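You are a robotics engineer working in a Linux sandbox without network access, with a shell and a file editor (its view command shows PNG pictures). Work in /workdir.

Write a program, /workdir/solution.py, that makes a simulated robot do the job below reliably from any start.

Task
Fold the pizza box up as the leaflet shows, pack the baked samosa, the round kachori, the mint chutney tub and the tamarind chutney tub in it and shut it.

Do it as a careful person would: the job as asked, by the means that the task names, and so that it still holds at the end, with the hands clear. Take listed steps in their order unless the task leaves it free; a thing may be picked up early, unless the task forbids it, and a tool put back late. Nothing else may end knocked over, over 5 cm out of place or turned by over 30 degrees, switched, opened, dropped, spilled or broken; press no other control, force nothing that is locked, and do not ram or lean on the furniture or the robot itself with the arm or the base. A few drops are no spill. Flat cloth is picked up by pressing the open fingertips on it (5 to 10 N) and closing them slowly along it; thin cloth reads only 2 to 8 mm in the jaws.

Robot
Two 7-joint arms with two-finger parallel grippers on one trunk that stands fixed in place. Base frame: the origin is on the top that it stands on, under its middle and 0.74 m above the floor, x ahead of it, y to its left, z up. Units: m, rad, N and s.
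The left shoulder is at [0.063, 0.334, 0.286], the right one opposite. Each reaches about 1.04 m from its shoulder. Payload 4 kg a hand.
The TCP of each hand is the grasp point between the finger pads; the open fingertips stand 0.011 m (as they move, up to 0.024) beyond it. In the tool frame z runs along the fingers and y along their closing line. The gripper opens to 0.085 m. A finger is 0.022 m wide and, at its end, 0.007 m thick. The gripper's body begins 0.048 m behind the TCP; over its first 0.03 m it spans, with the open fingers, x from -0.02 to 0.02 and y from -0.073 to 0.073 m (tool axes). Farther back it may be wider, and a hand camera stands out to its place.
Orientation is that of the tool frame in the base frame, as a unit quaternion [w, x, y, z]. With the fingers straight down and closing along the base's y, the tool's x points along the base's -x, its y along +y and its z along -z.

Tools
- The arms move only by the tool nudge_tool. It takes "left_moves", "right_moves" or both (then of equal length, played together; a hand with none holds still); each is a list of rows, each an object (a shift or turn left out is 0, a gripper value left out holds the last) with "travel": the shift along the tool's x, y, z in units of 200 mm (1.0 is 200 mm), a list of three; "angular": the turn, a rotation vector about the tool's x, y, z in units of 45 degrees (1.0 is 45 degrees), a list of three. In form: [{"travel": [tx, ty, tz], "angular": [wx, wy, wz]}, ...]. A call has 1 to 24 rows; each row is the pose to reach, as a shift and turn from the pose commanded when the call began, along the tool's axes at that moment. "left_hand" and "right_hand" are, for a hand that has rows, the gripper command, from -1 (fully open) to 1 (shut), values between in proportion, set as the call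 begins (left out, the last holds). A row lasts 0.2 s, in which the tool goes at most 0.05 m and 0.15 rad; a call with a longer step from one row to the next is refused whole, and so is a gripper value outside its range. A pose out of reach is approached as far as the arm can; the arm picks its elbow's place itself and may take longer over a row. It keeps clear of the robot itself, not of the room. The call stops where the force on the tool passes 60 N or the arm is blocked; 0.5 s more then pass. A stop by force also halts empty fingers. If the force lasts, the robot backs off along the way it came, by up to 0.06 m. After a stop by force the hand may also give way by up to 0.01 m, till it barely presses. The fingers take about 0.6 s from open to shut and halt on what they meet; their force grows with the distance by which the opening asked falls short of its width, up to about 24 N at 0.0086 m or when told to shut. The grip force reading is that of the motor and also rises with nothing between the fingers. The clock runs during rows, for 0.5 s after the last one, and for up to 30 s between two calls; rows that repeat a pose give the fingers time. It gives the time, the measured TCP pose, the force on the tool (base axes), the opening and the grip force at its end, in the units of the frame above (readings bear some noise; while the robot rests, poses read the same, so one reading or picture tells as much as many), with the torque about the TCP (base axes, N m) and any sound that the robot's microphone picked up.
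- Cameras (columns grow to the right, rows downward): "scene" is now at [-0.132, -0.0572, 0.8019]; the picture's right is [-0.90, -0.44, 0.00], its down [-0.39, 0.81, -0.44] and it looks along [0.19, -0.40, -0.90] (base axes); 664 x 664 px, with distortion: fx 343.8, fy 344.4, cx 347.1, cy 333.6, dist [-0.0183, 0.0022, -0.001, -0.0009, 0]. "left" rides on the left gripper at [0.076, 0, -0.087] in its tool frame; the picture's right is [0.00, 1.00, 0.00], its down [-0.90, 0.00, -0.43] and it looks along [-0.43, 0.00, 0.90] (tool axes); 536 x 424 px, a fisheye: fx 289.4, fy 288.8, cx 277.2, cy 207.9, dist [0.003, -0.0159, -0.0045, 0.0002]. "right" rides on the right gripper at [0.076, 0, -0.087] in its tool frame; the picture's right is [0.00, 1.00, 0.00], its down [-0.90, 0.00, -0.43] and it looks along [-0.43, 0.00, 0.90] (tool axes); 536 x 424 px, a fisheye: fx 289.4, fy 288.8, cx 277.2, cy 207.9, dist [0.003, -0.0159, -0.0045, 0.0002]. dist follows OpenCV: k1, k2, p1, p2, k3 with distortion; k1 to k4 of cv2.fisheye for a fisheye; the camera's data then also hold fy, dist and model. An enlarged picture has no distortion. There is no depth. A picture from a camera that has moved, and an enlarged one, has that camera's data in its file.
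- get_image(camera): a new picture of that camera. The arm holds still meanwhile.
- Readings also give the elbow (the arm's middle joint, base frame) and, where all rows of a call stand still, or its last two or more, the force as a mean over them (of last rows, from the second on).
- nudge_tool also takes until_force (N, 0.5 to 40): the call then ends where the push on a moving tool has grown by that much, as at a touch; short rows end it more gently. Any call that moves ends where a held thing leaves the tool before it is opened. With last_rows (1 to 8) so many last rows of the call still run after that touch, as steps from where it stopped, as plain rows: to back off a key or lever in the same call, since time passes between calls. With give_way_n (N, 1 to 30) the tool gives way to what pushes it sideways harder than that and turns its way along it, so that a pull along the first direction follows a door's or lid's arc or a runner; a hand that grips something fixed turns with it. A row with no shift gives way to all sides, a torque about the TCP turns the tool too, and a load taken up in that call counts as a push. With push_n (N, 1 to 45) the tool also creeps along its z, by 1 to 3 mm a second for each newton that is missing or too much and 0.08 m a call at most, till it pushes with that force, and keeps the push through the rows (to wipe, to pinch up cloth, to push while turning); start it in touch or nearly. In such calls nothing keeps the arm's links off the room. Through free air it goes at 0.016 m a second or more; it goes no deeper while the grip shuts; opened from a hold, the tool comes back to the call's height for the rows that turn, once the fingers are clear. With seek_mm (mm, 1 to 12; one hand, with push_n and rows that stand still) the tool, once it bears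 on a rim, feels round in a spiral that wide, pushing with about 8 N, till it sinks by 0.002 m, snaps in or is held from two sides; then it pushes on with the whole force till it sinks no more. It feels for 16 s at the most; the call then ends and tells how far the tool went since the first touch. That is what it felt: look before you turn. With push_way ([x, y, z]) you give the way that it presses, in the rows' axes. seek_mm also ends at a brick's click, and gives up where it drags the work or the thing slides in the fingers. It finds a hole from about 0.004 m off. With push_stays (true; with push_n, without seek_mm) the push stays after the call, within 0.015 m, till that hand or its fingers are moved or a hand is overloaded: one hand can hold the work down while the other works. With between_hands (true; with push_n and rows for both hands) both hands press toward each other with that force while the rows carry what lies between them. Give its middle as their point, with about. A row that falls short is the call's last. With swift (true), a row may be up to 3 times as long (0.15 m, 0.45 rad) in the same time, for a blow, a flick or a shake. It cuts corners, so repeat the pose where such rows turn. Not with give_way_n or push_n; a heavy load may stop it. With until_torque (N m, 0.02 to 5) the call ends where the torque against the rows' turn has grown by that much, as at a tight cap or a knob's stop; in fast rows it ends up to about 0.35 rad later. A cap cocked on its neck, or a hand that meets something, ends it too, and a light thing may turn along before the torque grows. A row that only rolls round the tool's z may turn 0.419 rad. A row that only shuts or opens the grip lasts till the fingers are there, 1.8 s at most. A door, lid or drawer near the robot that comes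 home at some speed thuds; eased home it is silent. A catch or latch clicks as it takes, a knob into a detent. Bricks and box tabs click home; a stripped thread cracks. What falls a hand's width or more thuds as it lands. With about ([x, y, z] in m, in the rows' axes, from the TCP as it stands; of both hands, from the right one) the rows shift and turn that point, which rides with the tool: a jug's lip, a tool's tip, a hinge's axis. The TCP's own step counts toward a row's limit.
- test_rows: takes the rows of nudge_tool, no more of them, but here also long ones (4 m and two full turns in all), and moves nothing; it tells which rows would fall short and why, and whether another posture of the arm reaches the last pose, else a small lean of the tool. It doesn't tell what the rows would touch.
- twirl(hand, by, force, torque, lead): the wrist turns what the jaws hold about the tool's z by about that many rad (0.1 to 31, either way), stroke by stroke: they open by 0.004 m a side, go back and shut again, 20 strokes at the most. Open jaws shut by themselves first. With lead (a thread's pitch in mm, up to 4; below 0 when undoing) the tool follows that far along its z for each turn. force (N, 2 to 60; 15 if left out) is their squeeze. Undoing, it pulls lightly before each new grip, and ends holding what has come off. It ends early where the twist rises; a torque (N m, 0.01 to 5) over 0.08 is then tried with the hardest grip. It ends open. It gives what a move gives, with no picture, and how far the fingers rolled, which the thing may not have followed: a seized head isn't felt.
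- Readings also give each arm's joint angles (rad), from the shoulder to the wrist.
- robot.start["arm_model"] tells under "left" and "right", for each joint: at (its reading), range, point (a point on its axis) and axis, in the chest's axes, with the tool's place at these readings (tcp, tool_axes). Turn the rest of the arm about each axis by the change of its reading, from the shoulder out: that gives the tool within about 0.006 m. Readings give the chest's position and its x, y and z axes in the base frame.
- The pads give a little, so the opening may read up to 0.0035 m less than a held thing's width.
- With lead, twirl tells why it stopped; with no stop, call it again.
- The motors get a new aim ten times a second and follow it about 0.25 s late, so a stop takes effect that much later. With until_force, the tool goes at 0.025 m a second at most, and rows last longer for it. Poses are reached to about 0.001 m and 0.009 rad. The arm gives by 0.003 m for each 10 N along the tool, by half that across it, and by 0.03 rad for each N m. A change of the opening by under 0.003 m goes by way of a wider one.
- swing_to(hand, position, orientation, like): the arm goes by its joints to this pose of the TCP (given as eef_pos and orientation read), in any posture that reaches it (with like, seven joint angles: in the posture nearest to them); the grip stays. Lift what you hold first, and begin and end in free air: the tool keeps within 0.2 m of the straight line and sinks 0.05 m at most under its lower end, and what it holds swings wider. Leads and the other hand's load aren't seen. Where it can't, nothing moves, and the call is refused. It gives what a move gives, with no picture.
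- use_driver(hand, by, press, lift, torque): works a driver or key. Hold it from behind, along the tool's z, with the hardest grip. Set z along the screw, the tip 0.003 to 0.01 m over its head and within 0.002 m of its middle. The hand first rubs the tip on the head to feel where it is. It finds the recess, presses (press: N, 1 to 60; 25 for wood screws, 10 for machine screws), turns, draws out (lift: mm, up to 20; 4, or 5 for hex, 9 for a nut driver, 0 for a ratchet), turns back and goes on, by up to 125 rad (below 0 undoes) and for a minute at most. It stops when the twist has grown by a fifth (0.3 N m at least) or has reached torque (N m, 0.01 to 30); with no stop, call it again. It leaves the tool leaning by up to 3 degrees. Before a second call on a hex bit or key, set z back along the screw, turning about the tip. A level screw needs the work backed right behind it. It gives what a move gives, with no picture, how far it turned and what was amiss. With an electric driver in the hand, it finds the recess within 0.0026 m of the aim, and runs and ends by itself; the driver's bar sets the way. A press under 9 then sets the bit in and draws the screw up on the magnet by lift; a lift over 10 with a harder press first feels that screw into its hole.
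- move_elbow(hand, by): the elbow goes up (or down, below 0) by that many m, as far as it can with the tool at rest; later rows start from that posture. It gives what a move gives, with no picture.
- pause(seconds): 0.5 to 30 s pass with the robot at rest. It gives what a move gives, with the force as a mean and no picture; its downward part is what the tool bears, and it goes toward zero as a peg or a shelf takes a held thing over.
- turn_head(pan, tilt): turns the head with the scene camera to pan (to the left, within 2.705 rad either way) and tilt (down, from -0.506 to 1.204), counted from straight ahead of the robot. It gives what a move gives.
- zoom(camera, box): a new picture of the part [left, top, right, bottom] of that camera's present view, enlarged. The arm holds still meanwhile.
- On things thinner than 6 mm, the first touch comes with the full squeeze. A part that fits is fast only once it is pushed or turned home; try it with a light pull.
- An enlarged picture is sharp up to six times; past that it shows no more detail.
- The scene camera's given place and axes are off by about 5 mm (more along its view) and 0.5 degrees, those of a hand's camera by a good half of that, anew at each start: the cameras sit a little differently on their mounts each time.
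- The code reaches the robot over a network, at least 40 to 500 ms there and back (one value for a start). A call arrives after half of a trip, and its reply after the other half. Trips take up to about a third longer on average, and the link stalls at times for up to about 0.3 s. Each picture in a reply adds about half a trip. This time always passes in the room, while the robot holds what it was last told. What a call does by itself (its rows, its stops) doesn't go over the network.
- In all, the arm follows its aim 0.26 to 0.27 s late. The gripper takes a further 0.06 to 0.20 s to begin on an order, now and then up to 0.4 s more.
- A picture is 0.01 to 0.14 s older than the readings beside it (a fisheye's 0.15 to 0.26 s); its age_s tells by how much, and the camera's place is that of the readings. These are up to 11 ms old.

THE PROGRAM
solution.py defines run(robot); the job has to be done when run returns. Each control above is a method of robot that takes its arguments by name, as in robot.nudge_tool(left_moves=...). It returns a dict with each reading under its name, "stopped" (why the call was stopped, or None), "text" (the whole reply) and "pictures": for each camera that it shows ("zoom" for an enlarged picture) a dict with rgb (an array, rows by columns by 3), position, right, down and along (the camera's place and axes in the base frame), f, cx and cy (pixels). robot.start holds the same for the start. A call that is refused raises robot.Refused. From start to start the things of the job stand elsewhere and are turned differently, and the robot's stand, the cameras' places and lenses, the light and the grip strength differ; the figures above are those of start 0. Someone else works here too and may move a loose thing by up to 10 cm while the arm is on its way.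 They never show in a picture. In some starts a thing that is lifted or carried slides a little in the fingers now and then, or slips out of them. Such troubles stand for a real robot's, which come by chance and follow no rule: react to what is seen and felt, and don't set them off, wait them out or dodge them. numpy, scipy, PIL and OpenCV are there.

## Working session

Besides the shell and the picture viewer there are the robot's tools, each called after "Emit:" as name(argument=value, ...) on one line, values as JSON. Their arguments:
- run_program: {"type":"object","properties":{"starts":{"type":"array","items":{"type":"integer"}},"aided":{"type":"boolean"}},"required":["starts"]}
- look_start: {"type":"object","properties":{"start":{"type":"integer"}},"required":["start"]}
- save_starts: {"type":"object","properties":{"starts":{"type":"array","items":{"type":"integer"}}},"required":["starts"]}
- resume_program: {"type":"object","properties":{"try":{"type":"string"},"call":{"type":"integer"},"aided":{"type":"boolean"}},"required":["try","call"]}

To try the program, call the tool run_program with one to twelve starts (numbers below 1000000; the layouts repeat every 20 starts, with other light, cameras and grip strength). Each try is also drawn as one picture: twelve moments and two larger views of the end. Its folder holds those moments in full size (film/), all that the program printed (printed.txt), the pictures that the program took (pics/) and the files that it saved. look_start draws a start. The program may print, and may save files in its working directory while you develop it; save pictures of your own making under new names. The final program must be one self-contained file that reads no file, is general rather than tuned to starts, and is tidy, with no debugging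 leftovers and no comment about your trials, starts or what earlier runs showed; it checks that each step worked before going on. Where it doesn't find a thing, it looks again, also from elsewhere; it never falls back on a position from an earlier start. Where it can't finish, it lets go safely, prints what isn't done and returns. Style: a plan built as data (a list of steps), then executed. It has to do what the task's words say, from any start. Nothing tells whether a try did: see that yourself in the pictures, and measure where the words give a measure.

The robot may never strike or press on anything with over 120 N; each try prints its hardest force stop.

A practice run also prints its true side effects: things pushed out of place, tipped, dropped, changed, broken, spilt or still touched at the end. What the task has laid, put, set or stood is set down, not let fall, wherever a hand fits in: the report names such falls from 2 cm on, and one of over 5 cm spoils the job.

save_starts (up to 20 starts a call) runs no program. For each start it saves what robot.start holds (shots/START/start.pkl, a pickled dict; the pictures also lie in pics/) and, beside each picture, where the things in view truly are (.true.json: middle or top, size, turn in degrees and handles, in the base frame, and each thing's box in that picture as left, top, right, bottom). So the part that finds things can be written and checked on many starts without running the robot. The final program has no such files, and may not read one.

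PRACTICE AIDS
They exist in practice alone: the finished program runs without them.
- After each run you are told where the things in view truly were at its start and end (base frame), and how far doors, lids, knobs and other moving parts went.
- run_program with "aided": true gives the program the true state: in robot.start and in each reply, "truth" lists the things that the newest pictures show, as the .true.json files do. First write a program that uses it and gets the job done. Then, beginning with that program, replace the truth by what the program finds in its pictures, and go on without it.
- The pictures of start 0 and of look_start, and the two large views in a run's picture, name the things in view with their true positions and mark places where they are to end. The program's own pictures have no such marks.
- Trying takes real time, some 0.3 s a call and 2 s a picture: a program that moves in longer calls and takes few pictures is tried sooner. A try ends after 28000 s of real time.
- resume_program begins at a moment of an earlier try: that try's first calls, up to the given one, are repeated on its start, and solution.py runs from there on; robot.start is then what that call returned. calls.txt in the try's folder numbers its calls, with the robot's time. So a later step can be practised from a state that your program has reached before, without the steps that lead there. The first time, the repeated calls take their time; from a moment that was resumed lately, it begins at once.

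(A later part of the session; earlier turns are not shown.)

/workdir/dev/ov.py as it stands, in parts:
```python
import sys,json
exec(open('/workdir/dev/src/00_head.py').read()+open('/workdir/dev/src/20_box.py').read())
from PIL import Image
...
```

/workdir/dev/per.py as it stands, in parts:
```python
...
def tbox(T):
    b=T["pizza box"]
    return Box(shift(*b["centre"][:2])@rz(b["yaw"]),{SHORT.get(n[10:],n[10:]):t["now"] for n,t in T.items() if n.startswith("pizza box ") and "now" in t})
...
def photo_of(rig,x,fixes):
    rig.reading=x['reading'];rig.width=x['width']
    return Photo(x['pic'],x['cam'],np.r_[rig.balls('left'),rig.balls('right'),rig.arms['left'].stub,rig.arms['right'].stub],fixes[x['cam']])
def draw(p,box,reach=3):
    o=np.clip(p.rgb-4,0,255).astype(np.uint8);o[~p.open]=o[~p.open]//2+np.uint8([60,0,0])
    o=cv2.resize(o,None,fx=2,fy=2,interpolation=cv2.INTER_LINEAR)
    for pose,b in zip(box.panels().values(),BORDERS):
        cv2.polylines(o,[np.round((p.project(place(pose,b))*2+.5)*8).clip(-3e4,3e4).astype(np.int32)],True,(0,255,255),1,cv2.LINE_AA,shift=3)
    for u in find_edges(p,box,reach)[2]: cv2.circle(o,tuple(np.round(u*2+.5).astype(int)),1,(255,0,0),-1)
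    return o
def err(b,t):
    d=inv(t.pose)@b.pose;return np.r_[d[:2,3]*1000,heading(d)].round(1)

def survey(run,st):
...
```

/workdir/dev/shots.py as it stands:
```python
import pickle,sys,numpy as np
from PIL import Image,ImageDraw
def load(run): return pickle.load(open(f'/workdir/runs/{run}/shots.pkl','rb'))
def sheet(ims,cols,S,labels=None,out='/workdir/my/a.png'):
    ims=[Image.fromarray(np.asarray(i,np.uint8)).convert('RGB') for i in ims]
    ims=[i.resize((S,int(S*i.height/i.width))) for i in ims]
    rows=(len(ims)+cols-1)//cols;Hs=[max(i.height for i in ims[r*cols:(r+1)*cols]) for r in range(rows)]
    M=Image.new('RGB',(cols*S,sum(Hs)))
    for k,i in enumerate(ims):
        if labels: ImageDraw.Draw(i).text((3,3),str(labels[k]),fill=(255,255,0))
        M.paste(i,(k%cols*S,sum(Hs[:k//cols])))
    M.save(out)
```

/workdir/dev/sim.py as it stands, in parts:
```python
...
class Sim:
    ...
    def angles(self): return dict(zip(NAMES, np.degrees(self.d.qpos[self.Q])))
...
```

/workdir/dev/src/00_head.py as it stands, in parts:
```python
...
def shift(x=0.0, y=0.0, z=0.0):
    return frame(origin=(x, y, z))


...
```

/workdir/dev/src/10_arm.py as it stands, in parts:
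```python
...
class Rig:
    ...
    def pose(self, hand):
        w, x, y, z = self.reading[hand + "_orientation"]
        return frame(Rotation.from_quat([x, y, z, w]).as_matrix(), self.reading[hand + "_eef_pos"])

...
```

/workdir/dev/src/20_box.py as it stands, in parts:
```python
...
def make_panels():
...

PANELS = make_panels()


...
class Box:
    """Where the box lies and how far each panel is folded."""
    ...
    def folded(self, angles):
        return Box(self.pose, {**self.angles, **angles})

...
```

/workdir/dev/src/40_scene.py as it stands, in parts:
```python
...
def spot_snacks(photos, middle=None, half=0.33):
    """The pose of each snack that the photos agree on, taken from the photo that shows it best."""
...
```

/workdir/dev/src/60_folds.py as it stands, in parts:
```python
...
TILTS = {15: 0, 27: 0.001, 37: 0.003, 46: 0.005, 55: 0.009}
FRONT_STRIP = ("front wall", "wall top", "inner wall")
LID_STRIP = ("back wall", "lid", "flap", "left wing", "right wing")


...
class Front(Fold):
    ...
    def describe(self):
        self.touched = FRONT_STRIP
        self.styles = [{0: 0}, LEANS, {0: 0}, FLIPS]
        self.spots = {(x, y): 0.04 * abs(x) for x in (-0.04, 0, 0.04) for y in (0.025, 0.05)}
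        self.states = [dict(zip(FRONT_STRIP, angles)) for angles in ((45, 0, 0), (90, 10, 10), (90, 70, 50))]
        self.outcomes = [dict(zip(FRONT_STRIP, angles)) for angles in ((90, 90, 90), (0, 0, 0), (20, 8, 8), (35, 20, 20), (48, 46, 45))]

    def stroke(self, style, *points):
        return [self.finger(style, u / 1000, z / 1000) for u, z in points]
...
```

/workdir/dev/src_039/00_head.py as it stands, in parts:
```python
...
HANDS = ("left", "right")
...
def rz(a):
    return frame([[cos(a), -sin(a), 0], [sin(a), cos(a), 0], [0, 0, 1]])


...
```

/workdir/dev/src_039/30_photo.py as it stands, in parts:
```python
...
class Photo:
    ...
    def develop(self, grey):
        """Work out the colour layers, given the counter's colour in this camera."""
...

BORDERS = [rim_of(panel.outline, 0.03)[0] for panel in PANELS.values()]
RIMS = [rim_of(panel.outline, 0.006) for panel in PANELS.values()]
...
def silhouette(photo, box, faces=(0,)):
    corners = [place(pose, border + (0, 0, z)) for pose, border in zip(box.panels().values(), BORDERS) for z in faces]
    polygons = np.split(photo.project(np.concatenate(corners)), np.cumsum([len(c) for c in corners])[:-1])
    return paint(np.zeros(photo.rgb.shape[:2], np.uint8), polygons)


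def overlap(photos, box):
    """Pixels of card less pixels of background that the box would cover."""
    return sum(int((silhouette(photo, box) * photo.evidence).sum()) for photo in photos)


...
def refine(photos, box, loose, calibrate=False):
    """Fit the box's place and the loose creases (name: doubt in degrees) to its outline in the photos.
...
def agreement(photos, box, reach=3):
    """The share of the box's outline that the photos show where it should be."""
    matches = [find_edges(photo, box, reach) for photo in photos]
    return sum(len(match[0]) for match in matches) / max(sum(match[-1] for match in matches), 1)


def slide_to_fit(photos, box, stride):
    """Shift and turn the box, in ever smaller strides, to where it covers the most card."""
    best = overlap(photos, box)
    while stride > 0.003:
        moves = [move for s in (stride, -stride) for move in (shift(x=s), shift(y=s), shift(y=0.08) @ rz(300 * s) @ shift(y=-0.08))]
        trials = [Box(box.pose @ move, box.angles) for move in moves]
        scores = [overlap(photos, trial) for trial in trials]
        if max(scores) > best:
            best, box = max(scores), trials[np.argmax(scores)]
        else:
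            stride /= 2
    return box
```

View /workdir/my/a.png

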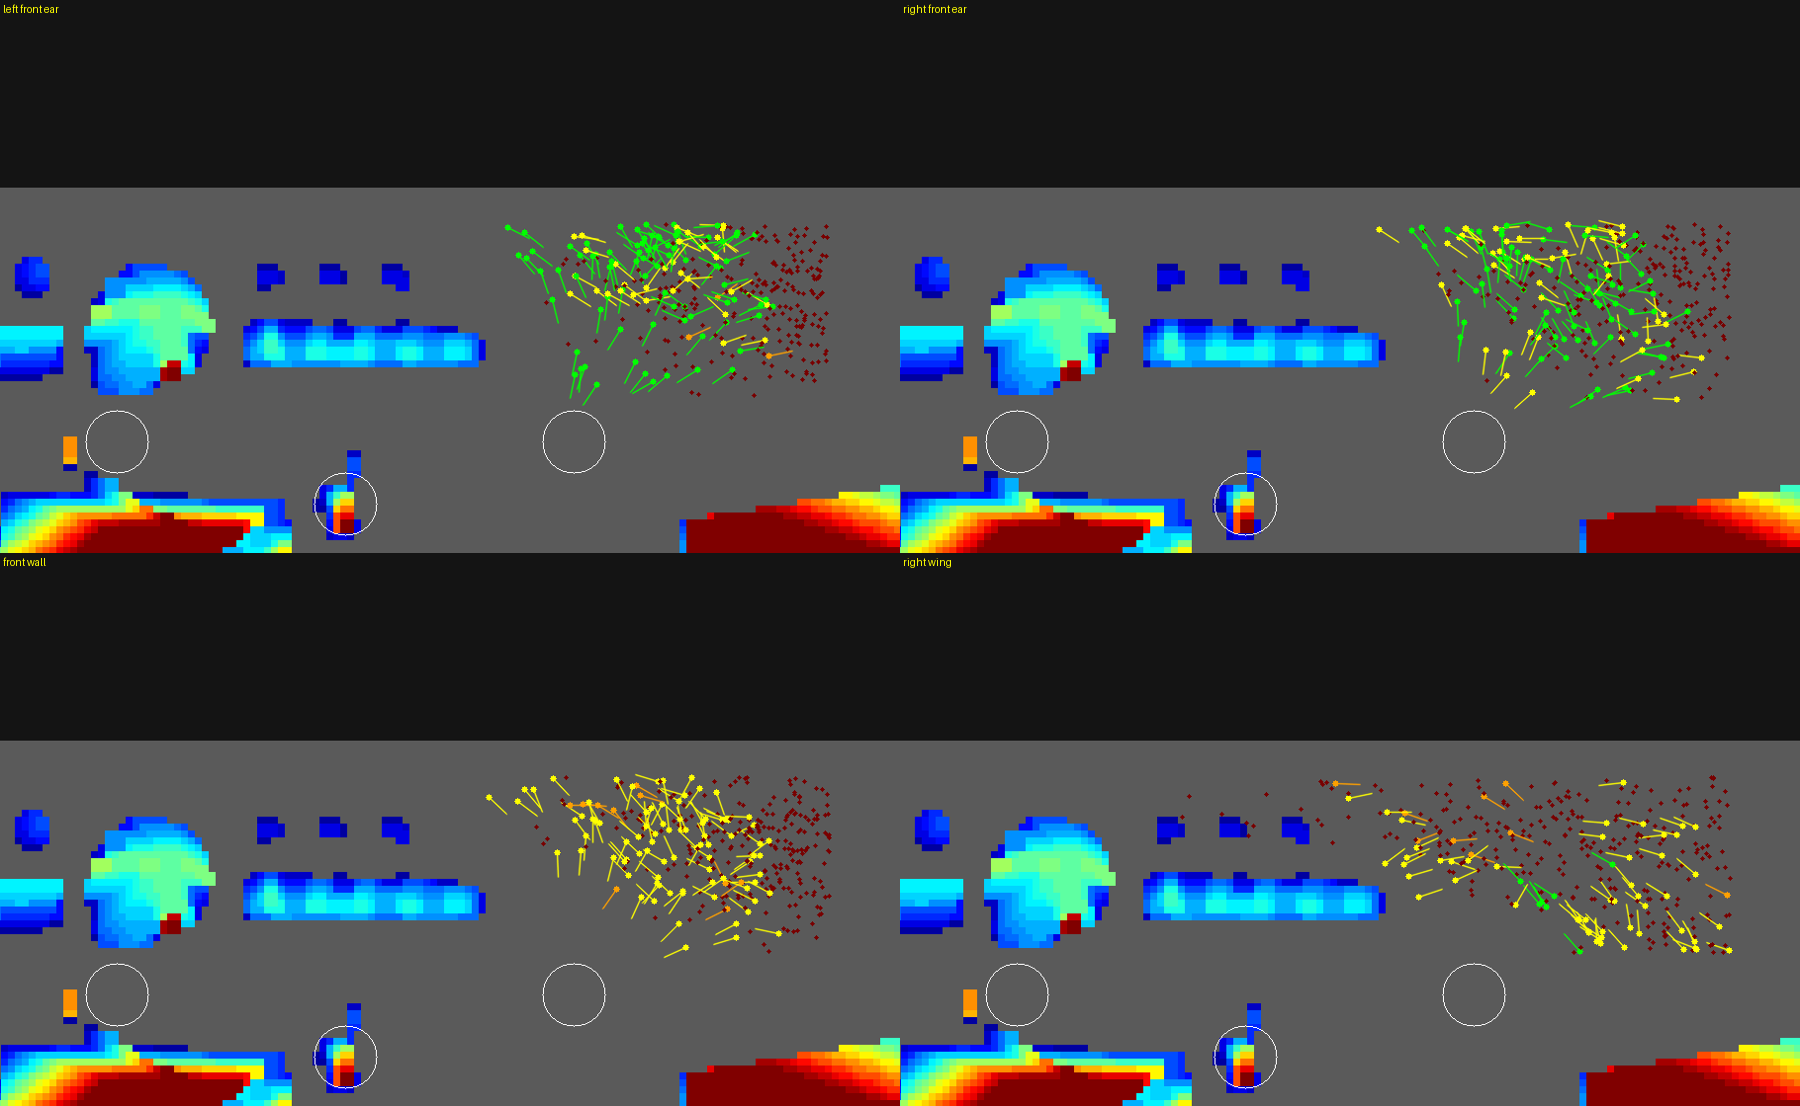

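View /workdir/my/b.png

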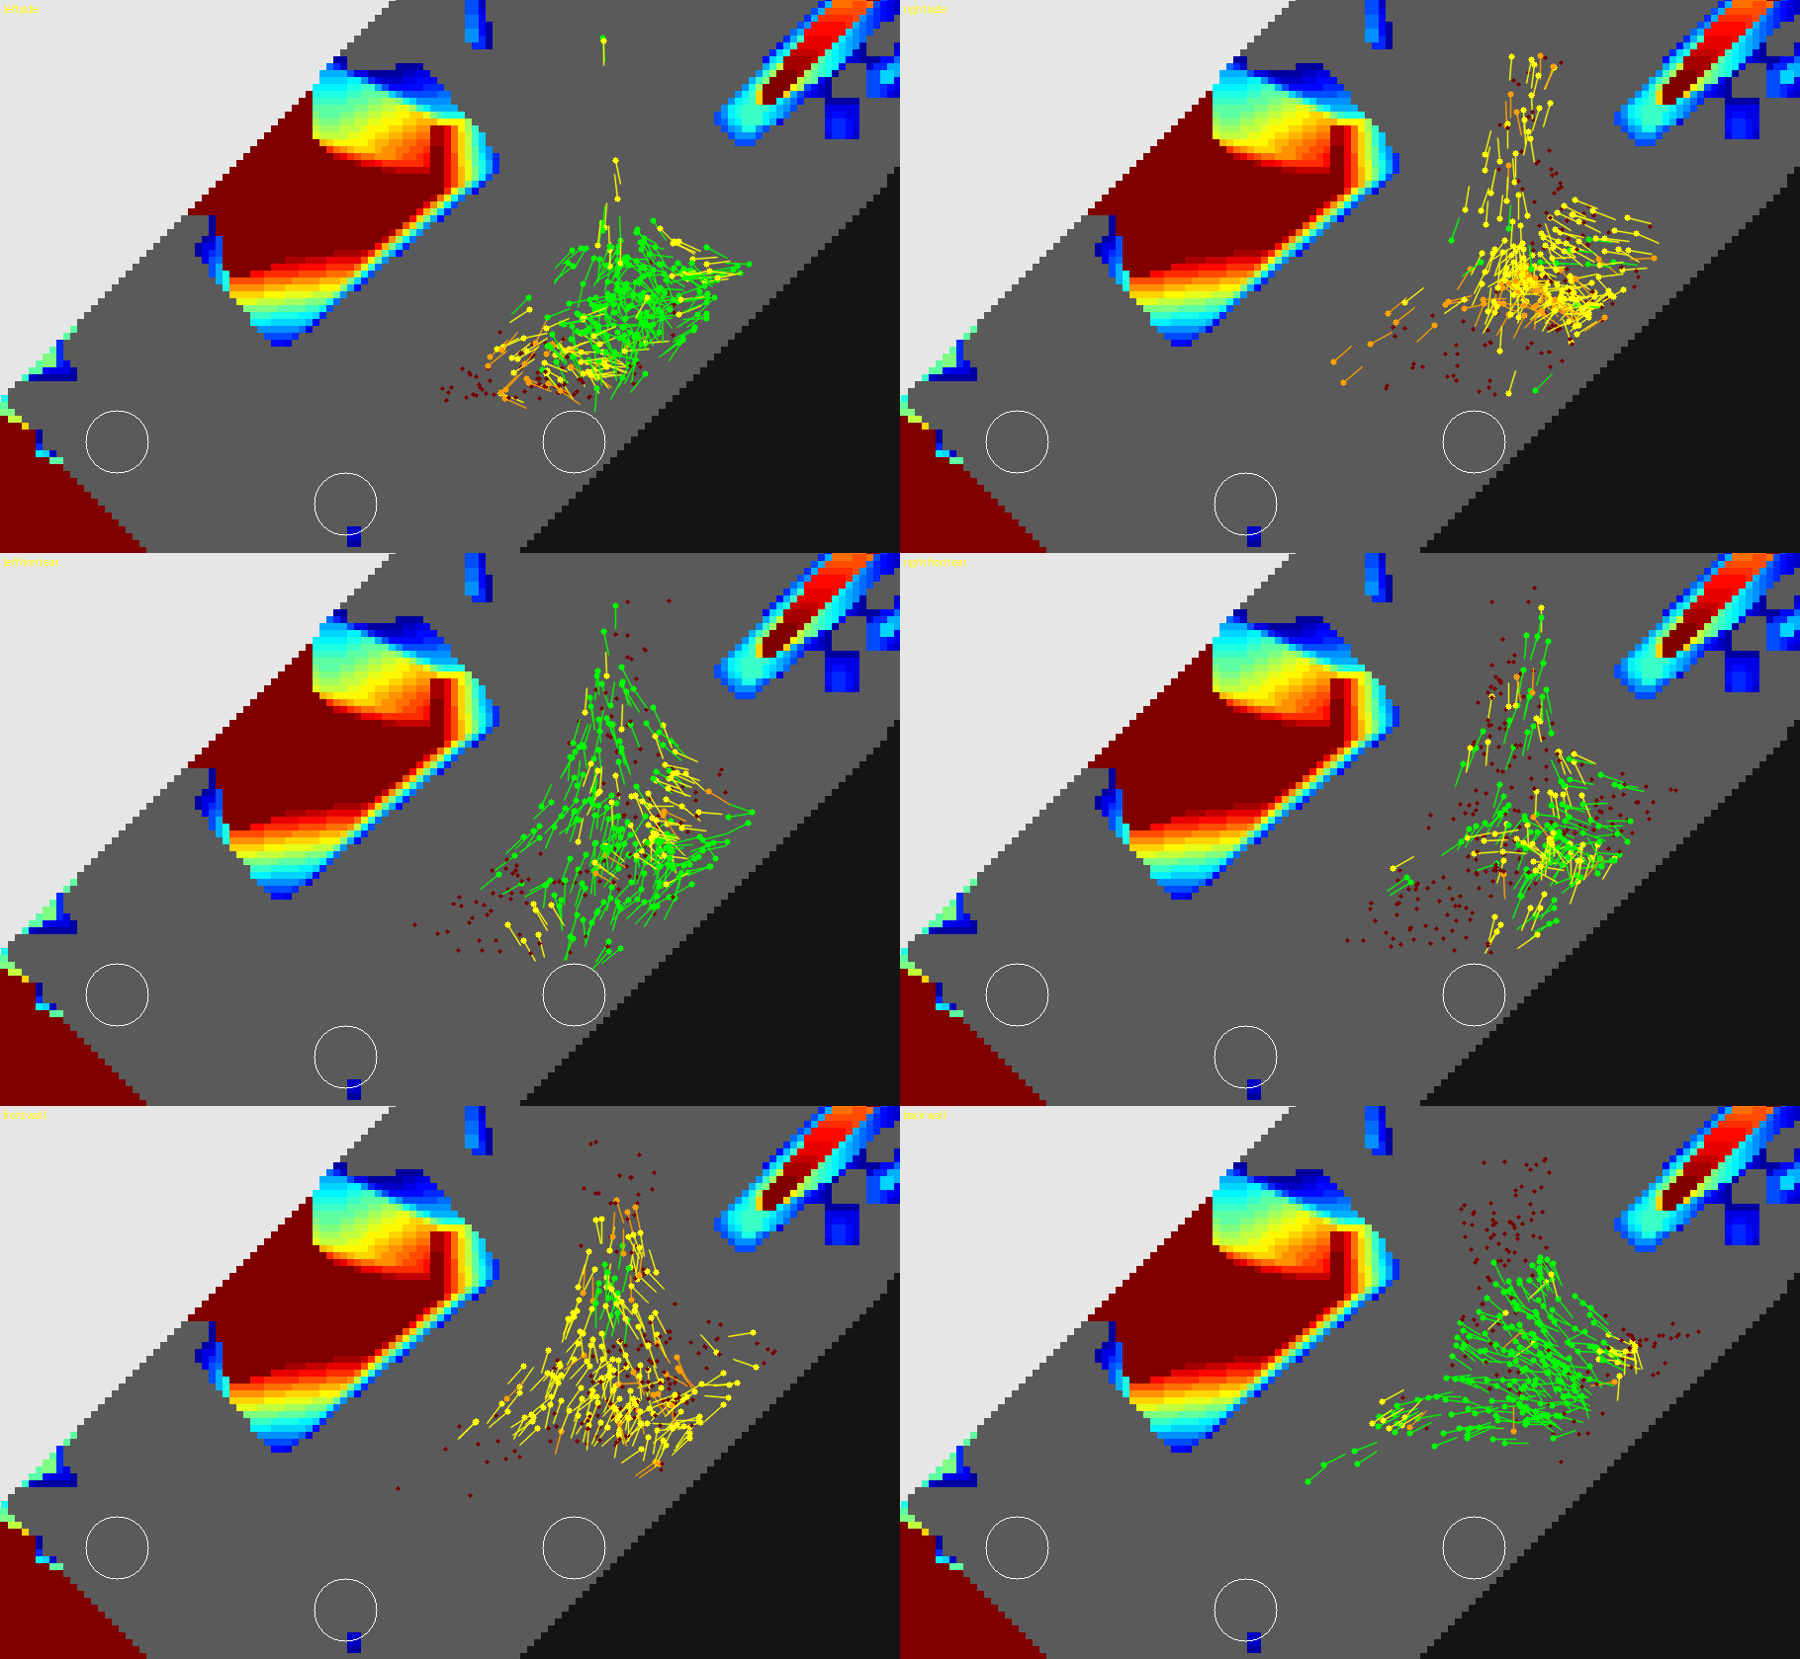

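```bash
cd /workdir
python3 - <<'EOF'
p='dev/src/30_photo.py';s=open(p).read()
i=s.index("def slide_to_fit")
s=s[:i]+'''def slide_to_fit(photos, box, stride, creases=()):
    """Shift, turn and fold the box, in ever smaller strides, to where it covers the most card."""
    best = overlap(photos, box)
    while stride > 0.003:
        trials = []
        for s in (stride, -stride):
            swivel = shift(y=0.08) @ rz(300 * s) @ shift(y=-0.08)
            trials += [Box(box.pose @ move, box.angles) for move in (shift(x=s), shift(y=s), swivel)]
            trials += [box.folded({name: max(0, box.angles[name] + 500 * s)}) for name in creases]
        scores = [overlap(photos, trial) for trial in trials]
        if max(scores) > best:
            best, box = max(scores), trials[np.argmax(scores)]
        else:
            stride /= 2
    return box


def fit_box(photos, box, outcomes=({},)):
    """The box as the photos show it, and which of the outcomes (the first is the likeliest) it is nearest to."""
    def swinging(state):
        return ["back wall", "lid"] if 3 < state.angles["back wall"] + state.angles["lid"] < 170 else []

    states = [box.folded(outcome) for outcome in outcomes]
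    likeliest = max(states, key=lambda state: overlap(photos, state))
    stride = 0.012 if agreement(photos, likeliest, 6) > 0.6 else 0.048
    placed = slide_to_fit(photos, likeliest, stride, swinging(likeliest))
    fits = []
    for index, outcome in enumerate(outcomes):
        state = placed.folded(outcome)
        state = slide_to_fit(photos, state, 0.012, swinging(state))
        loose = {name: 6 if name in outcome or name in LID_STRIP else 3
                 for name, angle in state.angles.items() if angle not in (0, 90)}
        fits.append(refine(photos, state, loose))
    index = np.argmax([overlap(photos, fit) + DOUBT * (index == 0) for index, fit in enumerate(fits)])
    return fits[index], index


def has_moved(photo, box):
    """Whether the photo shows background where the box should be."""
    inside = ndimage.binary_erosion(silhouette(photo, box), iterations=14, border_value=1) & photo.open
    return (inside & photo.plain).sum() > 300 + 0.01 * inside.sum()
'''
s=s.replace('''BORDERS = [''','''DOUBT = 60                       # pixels by which an unlikely outcome has to fit better to be believed
BORDERS = [''')
open(p,'w').write(s)
p='dev/src/60_folds.py';s=open(p).read()
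a='''FRONT_STRIP = ("front wall", "wall top", "inner wall")
LID_STRIP = ("back wall", "lid", "flap", "left wing", "right wing")
'''
s=s.replace(a,'')
s=s.replace('''((90, 90, 90), (0, 0, 0), (20, 8, 8), (35, 20, 20), (48, 46, 45))]
''','''((90, 90, 90), (0, 0, 0), (20, 8, 8), (35, 20, 20), (48, 46, 45))]
        self.outcomes[0].update({side + part: 90 for side in HANDS for part in (" side", " front ear")})
''')
open(p,'w').write(s)
p='dev/src/20_box.py';s=open(p).read()
s=s.replace("PANELS = make_panels()\n","PANELS = make_panels()\n"+a)
open(p,'w').write(s)
EOF
cat > dev/t24.py <<'EOF'
from per import *
exec("".join(open(f).read() for f in sorted(glob.glob('/workdir/dev/src/[56]*.py'))))
for r in ('036','037','038','039'):
    S=load(r+'_start3')
    for i,x in enumerate(S):
        b=tbox(x['truth']);print(r,i,x['tag'],x['cam'],np.round(x['pic']['position'],2),{''.join(w[0] for w in n.split()):round(a) for n,a in b.angles.items() if abs(a)>1.5})
EOF
cd dev; python3 t24.py | cut -c1-250
```

```text
036 0 flat left [ 0.33 -0.16  0.36] {}
036 1 drag  left [ 0.27 -0.18  0.36] {}
036 2 fold_side right side left [ 0.27 -0.18  0.36] {'rs': 94, 'rfe': -42, 'rbe': -42}
036 3 fold_side left side left [ 0.27 -0.18  0.36] {'rs': 94, 'rfe': -42, 'rbe': -42, 'ls': 95, 'lfe': -43, 'lbe': -40}
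036 4 carry_box  left [ 0.27 -0.18  0.36] {'rs': 90, 'rfe': -42, 'rbe': -42, 'ls': 94, 'lfe': -43, 'lbe': -39}
036 5 fold_ear right back ear left [ 0.27 -0.18  0.36] {'rs': 87, 'rfe': -42, 'rbe': 81, 'ls': 94, 'lfe': -43, 'lbe': -39}
036 6 fold_ear left back ear left [ 0.27 -0.18  0.36] {'rs': 87, 'rfe': -42, 'rbe': 81, 'ls': 84, 'lfe': -43, 'lbe': 85}
036 7 fold_ear left front ear left [ 0.27 -0.18  0.36] {'rs': 87, 'rfe': -42, 'rbe': 81, 'ls': 85, 'lfe': 81, 'lbe': 85}
036 8 fold_ear right front ear left [ 0.27 -0.18  0.36] {'rs': 84, 'rfe': 81, 'rbe': 81, 'ls': 85, 'lfe': 81, 'lbe': 85}
036 9 roll_front  left [ 0.27 -0.2   0.36] {'fw': 47, 'wt': 53, 'iw': 35, 'rs': 90, 'rfe': 87, 'rbe': 76, 'ls': 90, 'lfe': 87, 'lbe': 85}
036 10 carry_box  right [ 0.42 -0.26  0.36] {'fw': 47, 'wt': 53, 'iw': 35, 'rs': 90, 'rfe': 87, 'rbe': 76, 'ls': 90, 'lfe': 87, 'lbe': 85}
036 11 raise_lid  right [ 0.41 -0.26  0.42] {'fw': 47, 'wt': 53, 'iw': 35, 'bw': 27, 'l': 14, 'rs': 84, 'rfe': 81, 'rbe': 81, 'ls': 89, 'lfe': 86, 'lbe': 85}
036 12 fold_on_lid right wing right [ 0.41 -0.26  0.36] {'fw': 47, 'wt': 53, 'iw': 35, 'bw': 19, 'l': 9, 'rs': 84, 'rfe': 81, 'rbe': 80, 'rw': 101, 'ls': 89, 'lfe': 86, 'lbe': 85}
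036 13 fold_on_lid left wing right [ 0.42 -0.25  0.35] {'fw': 47, 'wt': 53, 'iw': 35, 'bw': 18, 'l': 8, 'rs': 84, 'rfe': 81, 'rbe': 80, 'rw': 100, 'ls': 89, 'lfe': 86, 'lbe': 85, 'lw': 101}
036 14 fold_on_lid flap right [ 0.42 -0.26  0.35] {'fw': 47, 'wt': 53, 'iw': 35, 'bw': 18, 'l': 7, 'f': 54, 'rs': 84, 'rfe': 81, 'rbe': 80, 'rw': 100, 'ls': 89, 'lfe': 86, 'lbe': 85, 'lw': 101}
036 15 move_item baked samosa right [ 0.42 -0.27  0.35] {'fw': 47, 'wt': 53, 'iw': 34, 'bw': 18, 'l': 7, 'f': 54, 'rs': 84, 'rfe': 81, 'rbe': 80, 'rw': 100, 'ls': 89, 'lfe': 86, 'lbe': 85, 'lw': 101}
036 16 move_item round kachori right [ 0.42 -0.26  0.36] {'fw': 47, 'wt': 53, 'iw': 34, 'bw': 18, 'l': 7, 'f': 54, 'rs': 84, 'rfe': 81, 'rbe': 80, 'rw': 100, 'ls': 89, 'lfe': 86, 'lbe': 85, 'lw': 101}
036 17 move_item mint chutney tub right [ 0.42 -0.26  0.36] {'fw': 47, 'wt': 53, 'iw': 34, 'bw': 18, 'l': 7, 'f': 54, 'rs': 84, 'rfe': 81, 'rbe': 80, 'rw': 100, 'ls': 89, 'lfe': 86, 'lbe': 85, 'lw': 101}
036 18 move_item tamarind chutney tub right [ 0.42 -0.26  0.36] {'fw': 47, 'wt': 53, 'iw': 34, 'bw': 18, 'l': 7, 'f': 54, 'rs': 84, 'rfe': 81, 'rbe': 80, 'rw': 100, 'ls': 89, 'lfe': 86, 'lbe': 85, 'lw': 101}
036 19 shut  left [ 0.27 -0.23  0.36] {'fw': 30, 'wt': 53, 'iw': 35, 'bw': 17, 'l': 7, 'f': 54, 'rs': 88, 'rfe': 81, 'rbe': 80, 'rw': 100, 'ls': 88, 'lfe': 81, 'lbe': 85, 'lw': 101}
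037 0 roll_front  left [ 0.27 -0.18  0.36] {'fw': 90, 'wt': 93, 'iw': 86, 'rs': 90, 'rfe': 90, 'rbe': 80, 'ls': 90, 'lfe': 90, 'lbe': 85}
037 1 carry_box  right [ 0.42 -0.26  0.36] {'fw': 90, 'wt': 93, 'iw': 86, 'rs': 90, 'rfe': 90, 'rbe': 80, 'ls': 90, 'lfe': 90, 'lbe': 85}
037 2 raise_lid  right [ 0.42 -0.26  0.36] {'fw': 90, 'wt': 93, 'iw': 86, 'l': 18, 'rs': 90, 'rfe': 90, 'rbe': 80, 'ls': 90, 'lfe': 90, 'lbe': 85}
037 3 fold_on_lid right wing right [ 0.42 -0.26  0.36] {'fw': 90, 'wt': 93, 'iw': 86, 'l': 3, 'rs': 90, 'rfe': 90, 'rbe': 80, 'rw': 101, 'ls': 90, 'lfe': 90, 'lbe': 85}
037 4 fold_on_lid left wing right [ 0.42 -0.26  0.36] {'fw': 90, 'wt': 93, 'iw': 86, 'l': 2, 'rs': 90, 'rfe': 90, 'rbe': 80, 'rw': 101, 'ls': 90, 'lfe': 90, 'lbe': 85, 'lw': 101}
037 5 fold_on_lid flap right [ 0.42 -0.26  0.36] {'fw': 90, 'wt': 93, 'iw': 86, 'l': 3, 'f': 52, 'rs': 90, 'rfe': 90, 'rbe': 80, 'rw': 101, 'ls': 90, 'lfe': 90, 'lbe': 85, 'lw': 101}
038 0 roll_front  left [ 0.27 -0.18  0.36] {'fw': 38, 'wt': 38, 'iw': 58, 'rs': 89, 'rfe': 84, 'rbe': 80, 'ls': 89, 'lfe': 84, 'lbe': 100}
038 1 carry_box  right [ 0.42 -0.27  0.36] {'fw': 38, 'wt': 38, 'iw': 58, 'rs': 89, 'rfe': 84, 'rbe': 80, 'ls': 90, 'lfe': 86, 'lbe': 100}
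038 2 raise_lid  right [ 0.41 -0.27  0.42] {'fw': 38, 'wt': 38, 'iw': 58, 'bw': 26, 'l': 16, 'rs': 87, 'rfe': 82, 'rbe': 88, 'ls': 90, 'lfe': 86, 'lbe': 100}
038 3 fold_on_lid right wing right [ 0.42 -0.25  0.42] {'fw': 38, 'wt': 38, 'iw': 58, 'bw': 18, 'l': 9, 'rs': 87, 'rfe': 82, 'rbe': 88, 'rw': 102, 'ls': 90, 'lfe': 86, 'lbe': 99}
038 4 fold_on_lid left wing right [ 0.42 -0.26  0.42] {'fw': 38, 'wt': 38, 'iw': 58, 'bw': 17, 'l': 7, 'rs': 87, 'rfe': 82, 'rbe': 88, 'rw': 100, 'ls': 90, 'lfe': 86, 'lbe': 99, 'lw': 101}
038 5 fold_on_lid flap right [ 0.42 -0.26  0.42] {'fw': 38, 'wt': 38, 'iw': 58, 'bw': 17, 'l': 5, 'f': 54, 'rs': 87, 'rfe': 82, 'rbe': 88, 'rw': 100, 'ls': 90, 'lfe': 86, 'lbe': 99, 'lw': 101}
038 6 packed right [ 0.42 -0.26  0.42] {'fw': 39, 'wt': 38, 'iw': 58, 'bw': 17, 'l': 5, 'f': 54, 'rs': 87, 'rfe': 82, 'rbe': 88, 'rw': 100, 'ls': 90, 'lfe': 86, 'lbe': 99, 'lw': 101}
038 7 shut  right [ 0.42 -0.23  0.42] {'fw': 36, 'wt': 38, 'iw': 58, 'bw': 15, 'l': 5, 'f': 53, 'rs': 87, 'rfe': 82, 'rbe': 88, 'rw': 100, 'ls': 88, 'lfe': 83, 'lbe': 99, 'lw': 101}
038 8 later left [0.42 0.22 0.41] {'fw': 36, 'wt': 38, 'iw': 58, 'bw': 15, 'l': 5, 'f': 53, 'rs': 87, 'rfe': 82, 'rbe': 88, 'rw': 100, 'ls': 88, 'lfe': 83, 'lbe': 99, 'lw': 101}
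038 9 later right [ 0.42 -0.23  0.42] {'fw': 36, 'wt': 38, 'iw': 58, 'bw': 15, 'l': 5, 'f': 53, 'rs': 87, 'rfe': 82, 'rbe': 88, 'rw': 100, 'ls': 88, 'lfe': 83, 'lbe': 99, 'lw': 101}
038 10 later scene [-0.1  -0.    0.79] {'fw': 36, 'wt': 38, 'iw': 58, 'bw': 15, 'l': 5, 'f': 53, 'rs': 87, 'rfe': 82, 'rbe': 88, 'rw': 100, 'ls': 88, 'lfe': 83, 'lbe': 99, 'lw': 101}
039 0 raise_lid  right [ 0.41 -0.26  0.42] {'fw': 90, 'wt': 93, 'iw': 86, 'bw': 26, 'l': 14, 'f': 11, 'rs': 90, 'rfe': 90, 'rbe': 101, 'ls': 90, 'lfe': 90, 'lbe': 91}
039 1 fold_on_lid right wing right [ 0.41 -0.25  0.42] {'fw': 90, 'wt': 93, 'iw': 86, 'bw': 19, 'l': 9, 'f': 11, 'rs': 90, 'rfe': 90, 'rbe': 101, 'rw': 101, 'ls': 90, 'lfe': 90, 'lbe': 91}
039 2 fold_on_lid left wing right [ 0.41 -0.25  0.42] {'fw': 90, 'wt': 93, 'iw': 86, 'bw': 18, 'l': 8, 'f': 11, 'rs': 90, 'rfe': 90, 'rbe': 101, 'rw': 100, 'ls': 90, 'lfe': 90, 'lbe': 91, 'lw': 101}
039 3 fold_on_lid flap right [ 0.41 -0.25  0.42] {'fw': 90, 'wt': 93, 'iw': 86, 'bw': 18, 'l': 8, 'f': 53, 'rs': 90, 'rfe': 90, 'rbe': 101, 'rw': 100, 'ls': 90, 'lfe': 90, 'lbe': 91, 'lw': 101}
039 4 packed right [ 0.41 -0.26  0.42] {'fw': 90, 'wt': 93, 'iw': 86, 'bw': 18, 'l': 8, 'f': 53, 'rs': 90, 'rfe': 90, 'rbe': 101, 'rw': 100, 'ls': 90, 'lfe': 90, 'lbe': 91, 'lw': 101}
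039 5 shut  right [ 0.41 -0.26  0.42] {'fw': 90, 'wt': 93, 'iw': 86, 'bw': 88, 'l': 94, 'f': 86, 'rs': 90, 'rfe': 90, 'rbe': 90, 'rw': 100, 'ls': 90, 'lfe': 90, 'lbe': 90, 'lw': 101}
039 6 later left [0.42 0.23 0.41] {'fw': 90, 'wt': 93, 'iw': 86, 'bw': 88, 'l': 94, 'f': 86, 'rs': 90, 'rfe': 90, 'rbe': 90, 'rw': 100, 'ls': 90, 'lfe': 90, 'lbe': 90, 'lw': 101}
039 7 later right [ 0.41 -0.26  0.42] {'fw': 90, 'wt': 93, 'iw': 86, 'bw': 88, 'l': 94, 'f': 86, 'rs': 90, 'rfe': 90, 'rbe': 90, 'rw': 100, 'ls': 90, 'lfe': 90, 'lbe': 90, 'lw': 101}
039 8 later scene [-0.1  -0.    0.79] {'fw': 90, 'wt': 93, 'iw': 86, 'bw': 88, 'l': 94, 'f': 86, 'rs': 90, 'rfe': 90, 'rbe': 90, 'rw': 100, 'ls': 90, 'lfe': 90, 'lbe': 90, 'lw': 101}
```

```bash
cd /workdir/dev; cat > t24.py <<'EOF'
from per import *
exec("".join(open(f).read() for f in sorted(glob.glob('/workdir/dev/src/[56]*.py'))))
sc,P,S0,G,fixes,rig=survey('035_start3',3)
D={r:load(r+'_start3') for r in ('036','037','038','039')}
def ph(x): return photo_of(rig,x,fixes).develop(G[x['cam']])
b=lambda n:''.join(w[0] for w in n.split())
C=[(('036',1),('036',2),Side,'right side'),(('036',2),('036',3),Side,'left side'),(('036',4),('036',5),Ear,'right back ear'),(('036',5),('036',6),Ear,'left back ear'),
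(('036',6),('036',7),Ear,'left front ear'),(('036',7),('036',8),Ear,'right front ear'),(('036',8),('036',9),Front,'front wall'),(('036',8),('037',0),Front,'front wall'),(('036',8),('038',0),Front,'front wall'),
(('037',1),('037',2),Lid,'back wall'),(('037',1),('039',0),Lid,'back wall'),(('039',0),('039',1),Wing,'right wing'),(('039',1),('039',2),Wing,'left wing'),(('039',2),('039',3),LidFlap,'flap'),(('039',4),('039',5),Shut,'lid'),(('038',6),('038',7),Shut,'lid')]
rng=np.random.default_rng(0);ims=[]
for (r0,i0),(r1,i1),K,n in C:
    x0,x1=D[r0][i0],D[r1][i1];b0=tbox(x0['truth']);f=K(n,b0.angles)
    for x,tag in ((x1,'after '),(x0,'before')):
        t=tbox(x['truth']);p=ph(x);t0=time.time()
        st=Box(t.pose@shift(*rng.normal(0,0.004,2))@rz(rng.normal(0,1.5)),b0.angles)
        fit,k=fit_box([p],st,f.outcomes)
        sc_=[overlap([p],fit.folded(o))-overlap([p],fit) for o in f.outcomes]
        print(tag,n,'->',k,err(fit,t),' '.join(f"{b(m)}={fit.angles[m]:.0f}/{t.angles[m]:.0f}" for m in PANELS if m in f.outcomes[0] or abs(fit.angles[m]-t.angles[m])>5),'| agr %.2f'%agreement([p],fit),sc_,has_moved(p,fit),'%.1fs'%(time.time()-t0))
        if tag=='after ': ims.append(draw(p,fit))
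sheet(ims,4,480)
for r,i in (('036',18),('038',6),('039',4)):
    x=D[r][i];t=tbox(x['truth']);s=spot_snacks([ph(x)],t.pose[:3,3],0.13)
    print({n:(1000*(p[:2,3]-x['truth'][n]['centre'][:2])).round(0) for n,p in s.items()})
EOF
python3 t24.py | cut -c1-250
```

```text
after  right side -> 0 [-0.6 -3.2 -0.2] rs=93/94 rfe=-42/-42 rbe=-43/-42 | agr 1.00 [28, -1728, -2092, -2355, -1838] False 0.3s
before right side -> 3 [ 0.  -1.6 -0.3] rs=2/0 rfe=0/0 rbe=-0/0 | agr 1.00 [-3174, -58, -15, -304, -42] False 0.3s
after  left side -> 0 [ 1.3 -1.6 -0.1] ls=94/95 lfe=-42/-43 lbe=-35/-40 | agr 0.93 [-68, -5965, -6060, -5701, -4182] False 0.4s
before left side -> 2 [-0.6 -3.6 -0.1] ls=6/0 lfe=0/0 lbe=1/0 | agr 1.00 [-8537, -163, -51, -881, -3641] False 0.4s
after  right back ear -> 0 [ 1.4 -2.5 -0. ] rbe=79/81 | agr 1.00 [-16, -396, -513, -375] False 0.3s
before right back ear -> 1 [-0.1 -4.8  0.1] rbe=-41/-42 lw=5/0 | agr 0.97 [-393, -51, -507, -529] False 0.3s
after  left back ear -> 0 [-0.1 -3.5 -0.2] lbe=84/85 | agr 1.00 [0, -145, -230, -56] False 0.4s
before left back ear -> 1 [ 1.  -2.5 -0.1] lbe=-38/-39 | agr 1.00 [-207, -50, -311, -207] False 0.4s
after  left front ear -> 0 [ 2.1 -5.4 -0.1] lfe=83/81 | agr 1.00 [-1, -231, -74, 0] False 0.3s
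before left front ear -> 1 [-0.1 -3.3 -0.2] lfe=-42/-43 | agr 1.00 [-242, -153, -313, -295] False 0.3s
after  right front ear -> 0 [-0.6 -3.1 -0.2] rfe=82/81 | agr 1.00 [-1, -256, -348, -290] False 0.3s
before right front ear -> 2 [ 2.1 -5.3 -0.1] rfe=-42/-42 | agr 0.99 [-100, -41, -368, -436] False 0.4s
after  front wall -> 4 [-1.3 -2.1  0. ] fw=52/47 wt=42/53 iw=40/35 rs=88/90 rfe=81/87 ls=92/90 lfe=81/87 | agr 1.00 [-2797, -3054, -4875, -4316, 108] False 0.5s
before front wall -> 2 [-0.7 -3.  -0.2] fw=1/0 wt=-2/-0 iw=0/-0 rs=83/84 rfe=82/81 ls=85/85 lfe=81/81 | agr 1.00 [-6681, -30, -1300, -807, -3083] False 0.4s
after  front wall -> 0 [ 0.4 -3.8  0.2] fw=90/90 wt=90/93 iw=90/86 rs=90/90 rfe=90/90 ls=90/90 lfe=90/90 | agr 1.00 [0, -3837, -4521, -4491, -2537] False 0.4s
before front wall -> 2 [-0.7 -3.  -0.2] fw=1/0 wt=-2/-0 iw=0/-0 rs=83/84 rfe=81/81 ls=85/85 lfe=81/81 | agr 1.00 [-6726, -30, -1300, -807, -3094] False 0.4s
after  front wall -> 4 [ 0.1 -3.9 -0. ] fw=40/38 wt=44/38 iw=49/58 rs=87/89 rfe=82/84 ls=89/89 lfe=81/84 lbe=85/100 | agr 1.00 [-3291, -1466, -1942, -1779, -229] False 0.4s
before front wall -> 2 [-0.7 -3.  -0.2] fw=1/0 wt=-2/-0 iw=0/-0 rs=83/84 rfe=81/81 ls=85/85 lfe=81/81 | agr 1.00 [-6726, -30, -1300, -807, -3094] False 0.5s
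after  back wall -> 0 [0.3 5.1 0.3] bw=-2/0 l=20/18 f=-0/1 | agr 1.00 [-10094, -5436, -2138, -2538, -7742] False 0.6s
before back wall -> 0 [-0.7  4.5 -0. ] bw=0/0 l=0/0 f=-2/0 | agr 1.00 [-15923, 56, -2816, -8353, -13514] False 0.6s
after  back wall -> 0 [0.3 4.  0. ] bw=25/26 l=15/14 f=15/11 rbe=80/101 lbe=85/91 | agr 1.00 [16, -10946, -8518, -4675, -2290] False 0.7s
before back wall -> 0 [-0.7  4.5 -0. ] bw=0/0 l=0/0 f=-2/0 | agr 1.00 [-15918, 56, -2822, -8358, -13525] False 0.5s
after  right wing -> 0 [1.  6.2 0.2] rw=101/101 | agr 1.00 [0, -3174, -3110, -2318] False 0.4s
before right wing -> 1 [2.2 3.8 0.4] rw=0/0 | agr 1.00 [-3762, 0, -111, -882] False 0.4s
after  left wing -> 0 [ 0.6  5.7 -0.1] lw=101/101 | agr 1.00 [14, -1702, -2046, -1854] False 0.5s
before left wing -> 0 [0.3 5.7 0.1] lw=96/0 | agr 1.00 [-13, 22, 21, 19] False 0.4s
after  flap -> 0 [1.5 6.2 0.2] f=56/53 rw=93/100 | agr 1.00 [24, -526, -668, -592] False 0.4s
before flap -> 3 [ 0.3  6.1 -0.2] f=24/11 | agr 1.00 [-653, -147, -22, -20] False 0.5s
after  lid -> 0 [ 3.1 12.6  0.1] fw=83/90 bw=96/88 l=88/94 f=87/86 rbe=100/90 | agr 0.97 [-375, -24171, -24835, -11175, -6164, -2201] False 0.8s
before lid -> 3 [1.4 6.5 0.2] bw=13/18 l=14/8 f=54/53 | agr 1.00 [-23195, -598, -7784, -20444, -26242, -25598] True 0.9s
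after  lid -> 1 [0.6 7.  0.5] bw=12/15 l=8/5 f=56/53 | agr 1.00 [-21837, -1604, -7466, -19043, -24710, -22926] True 1.1s
before lid -> 1 [-0.2  7.5  0.4] bw=15/17 l=7/5 f=58/54 | agr 0.99 [-22367, -1258, -7439, -19422, -25393, -23601] True 1.1s
{'round kachori': array([-1.,  5.]), 'baked samosa': array([-4., 11.]), 'mint chutney tub': array([-1.,  7.])}
{'tamarind chutney tub': array([0., 7.]), 'mint chutney tub': array([-0.,  6.]), 'round kachori': array([-1.,  5.]), 'baked samosa': array([-4., 11.])}
{'tamarind chutney tub': array([-1.,  6.]), 'mint chutney tub': array([-1.,  5.]), 'round kachori': array([-1.,  5.])}
```

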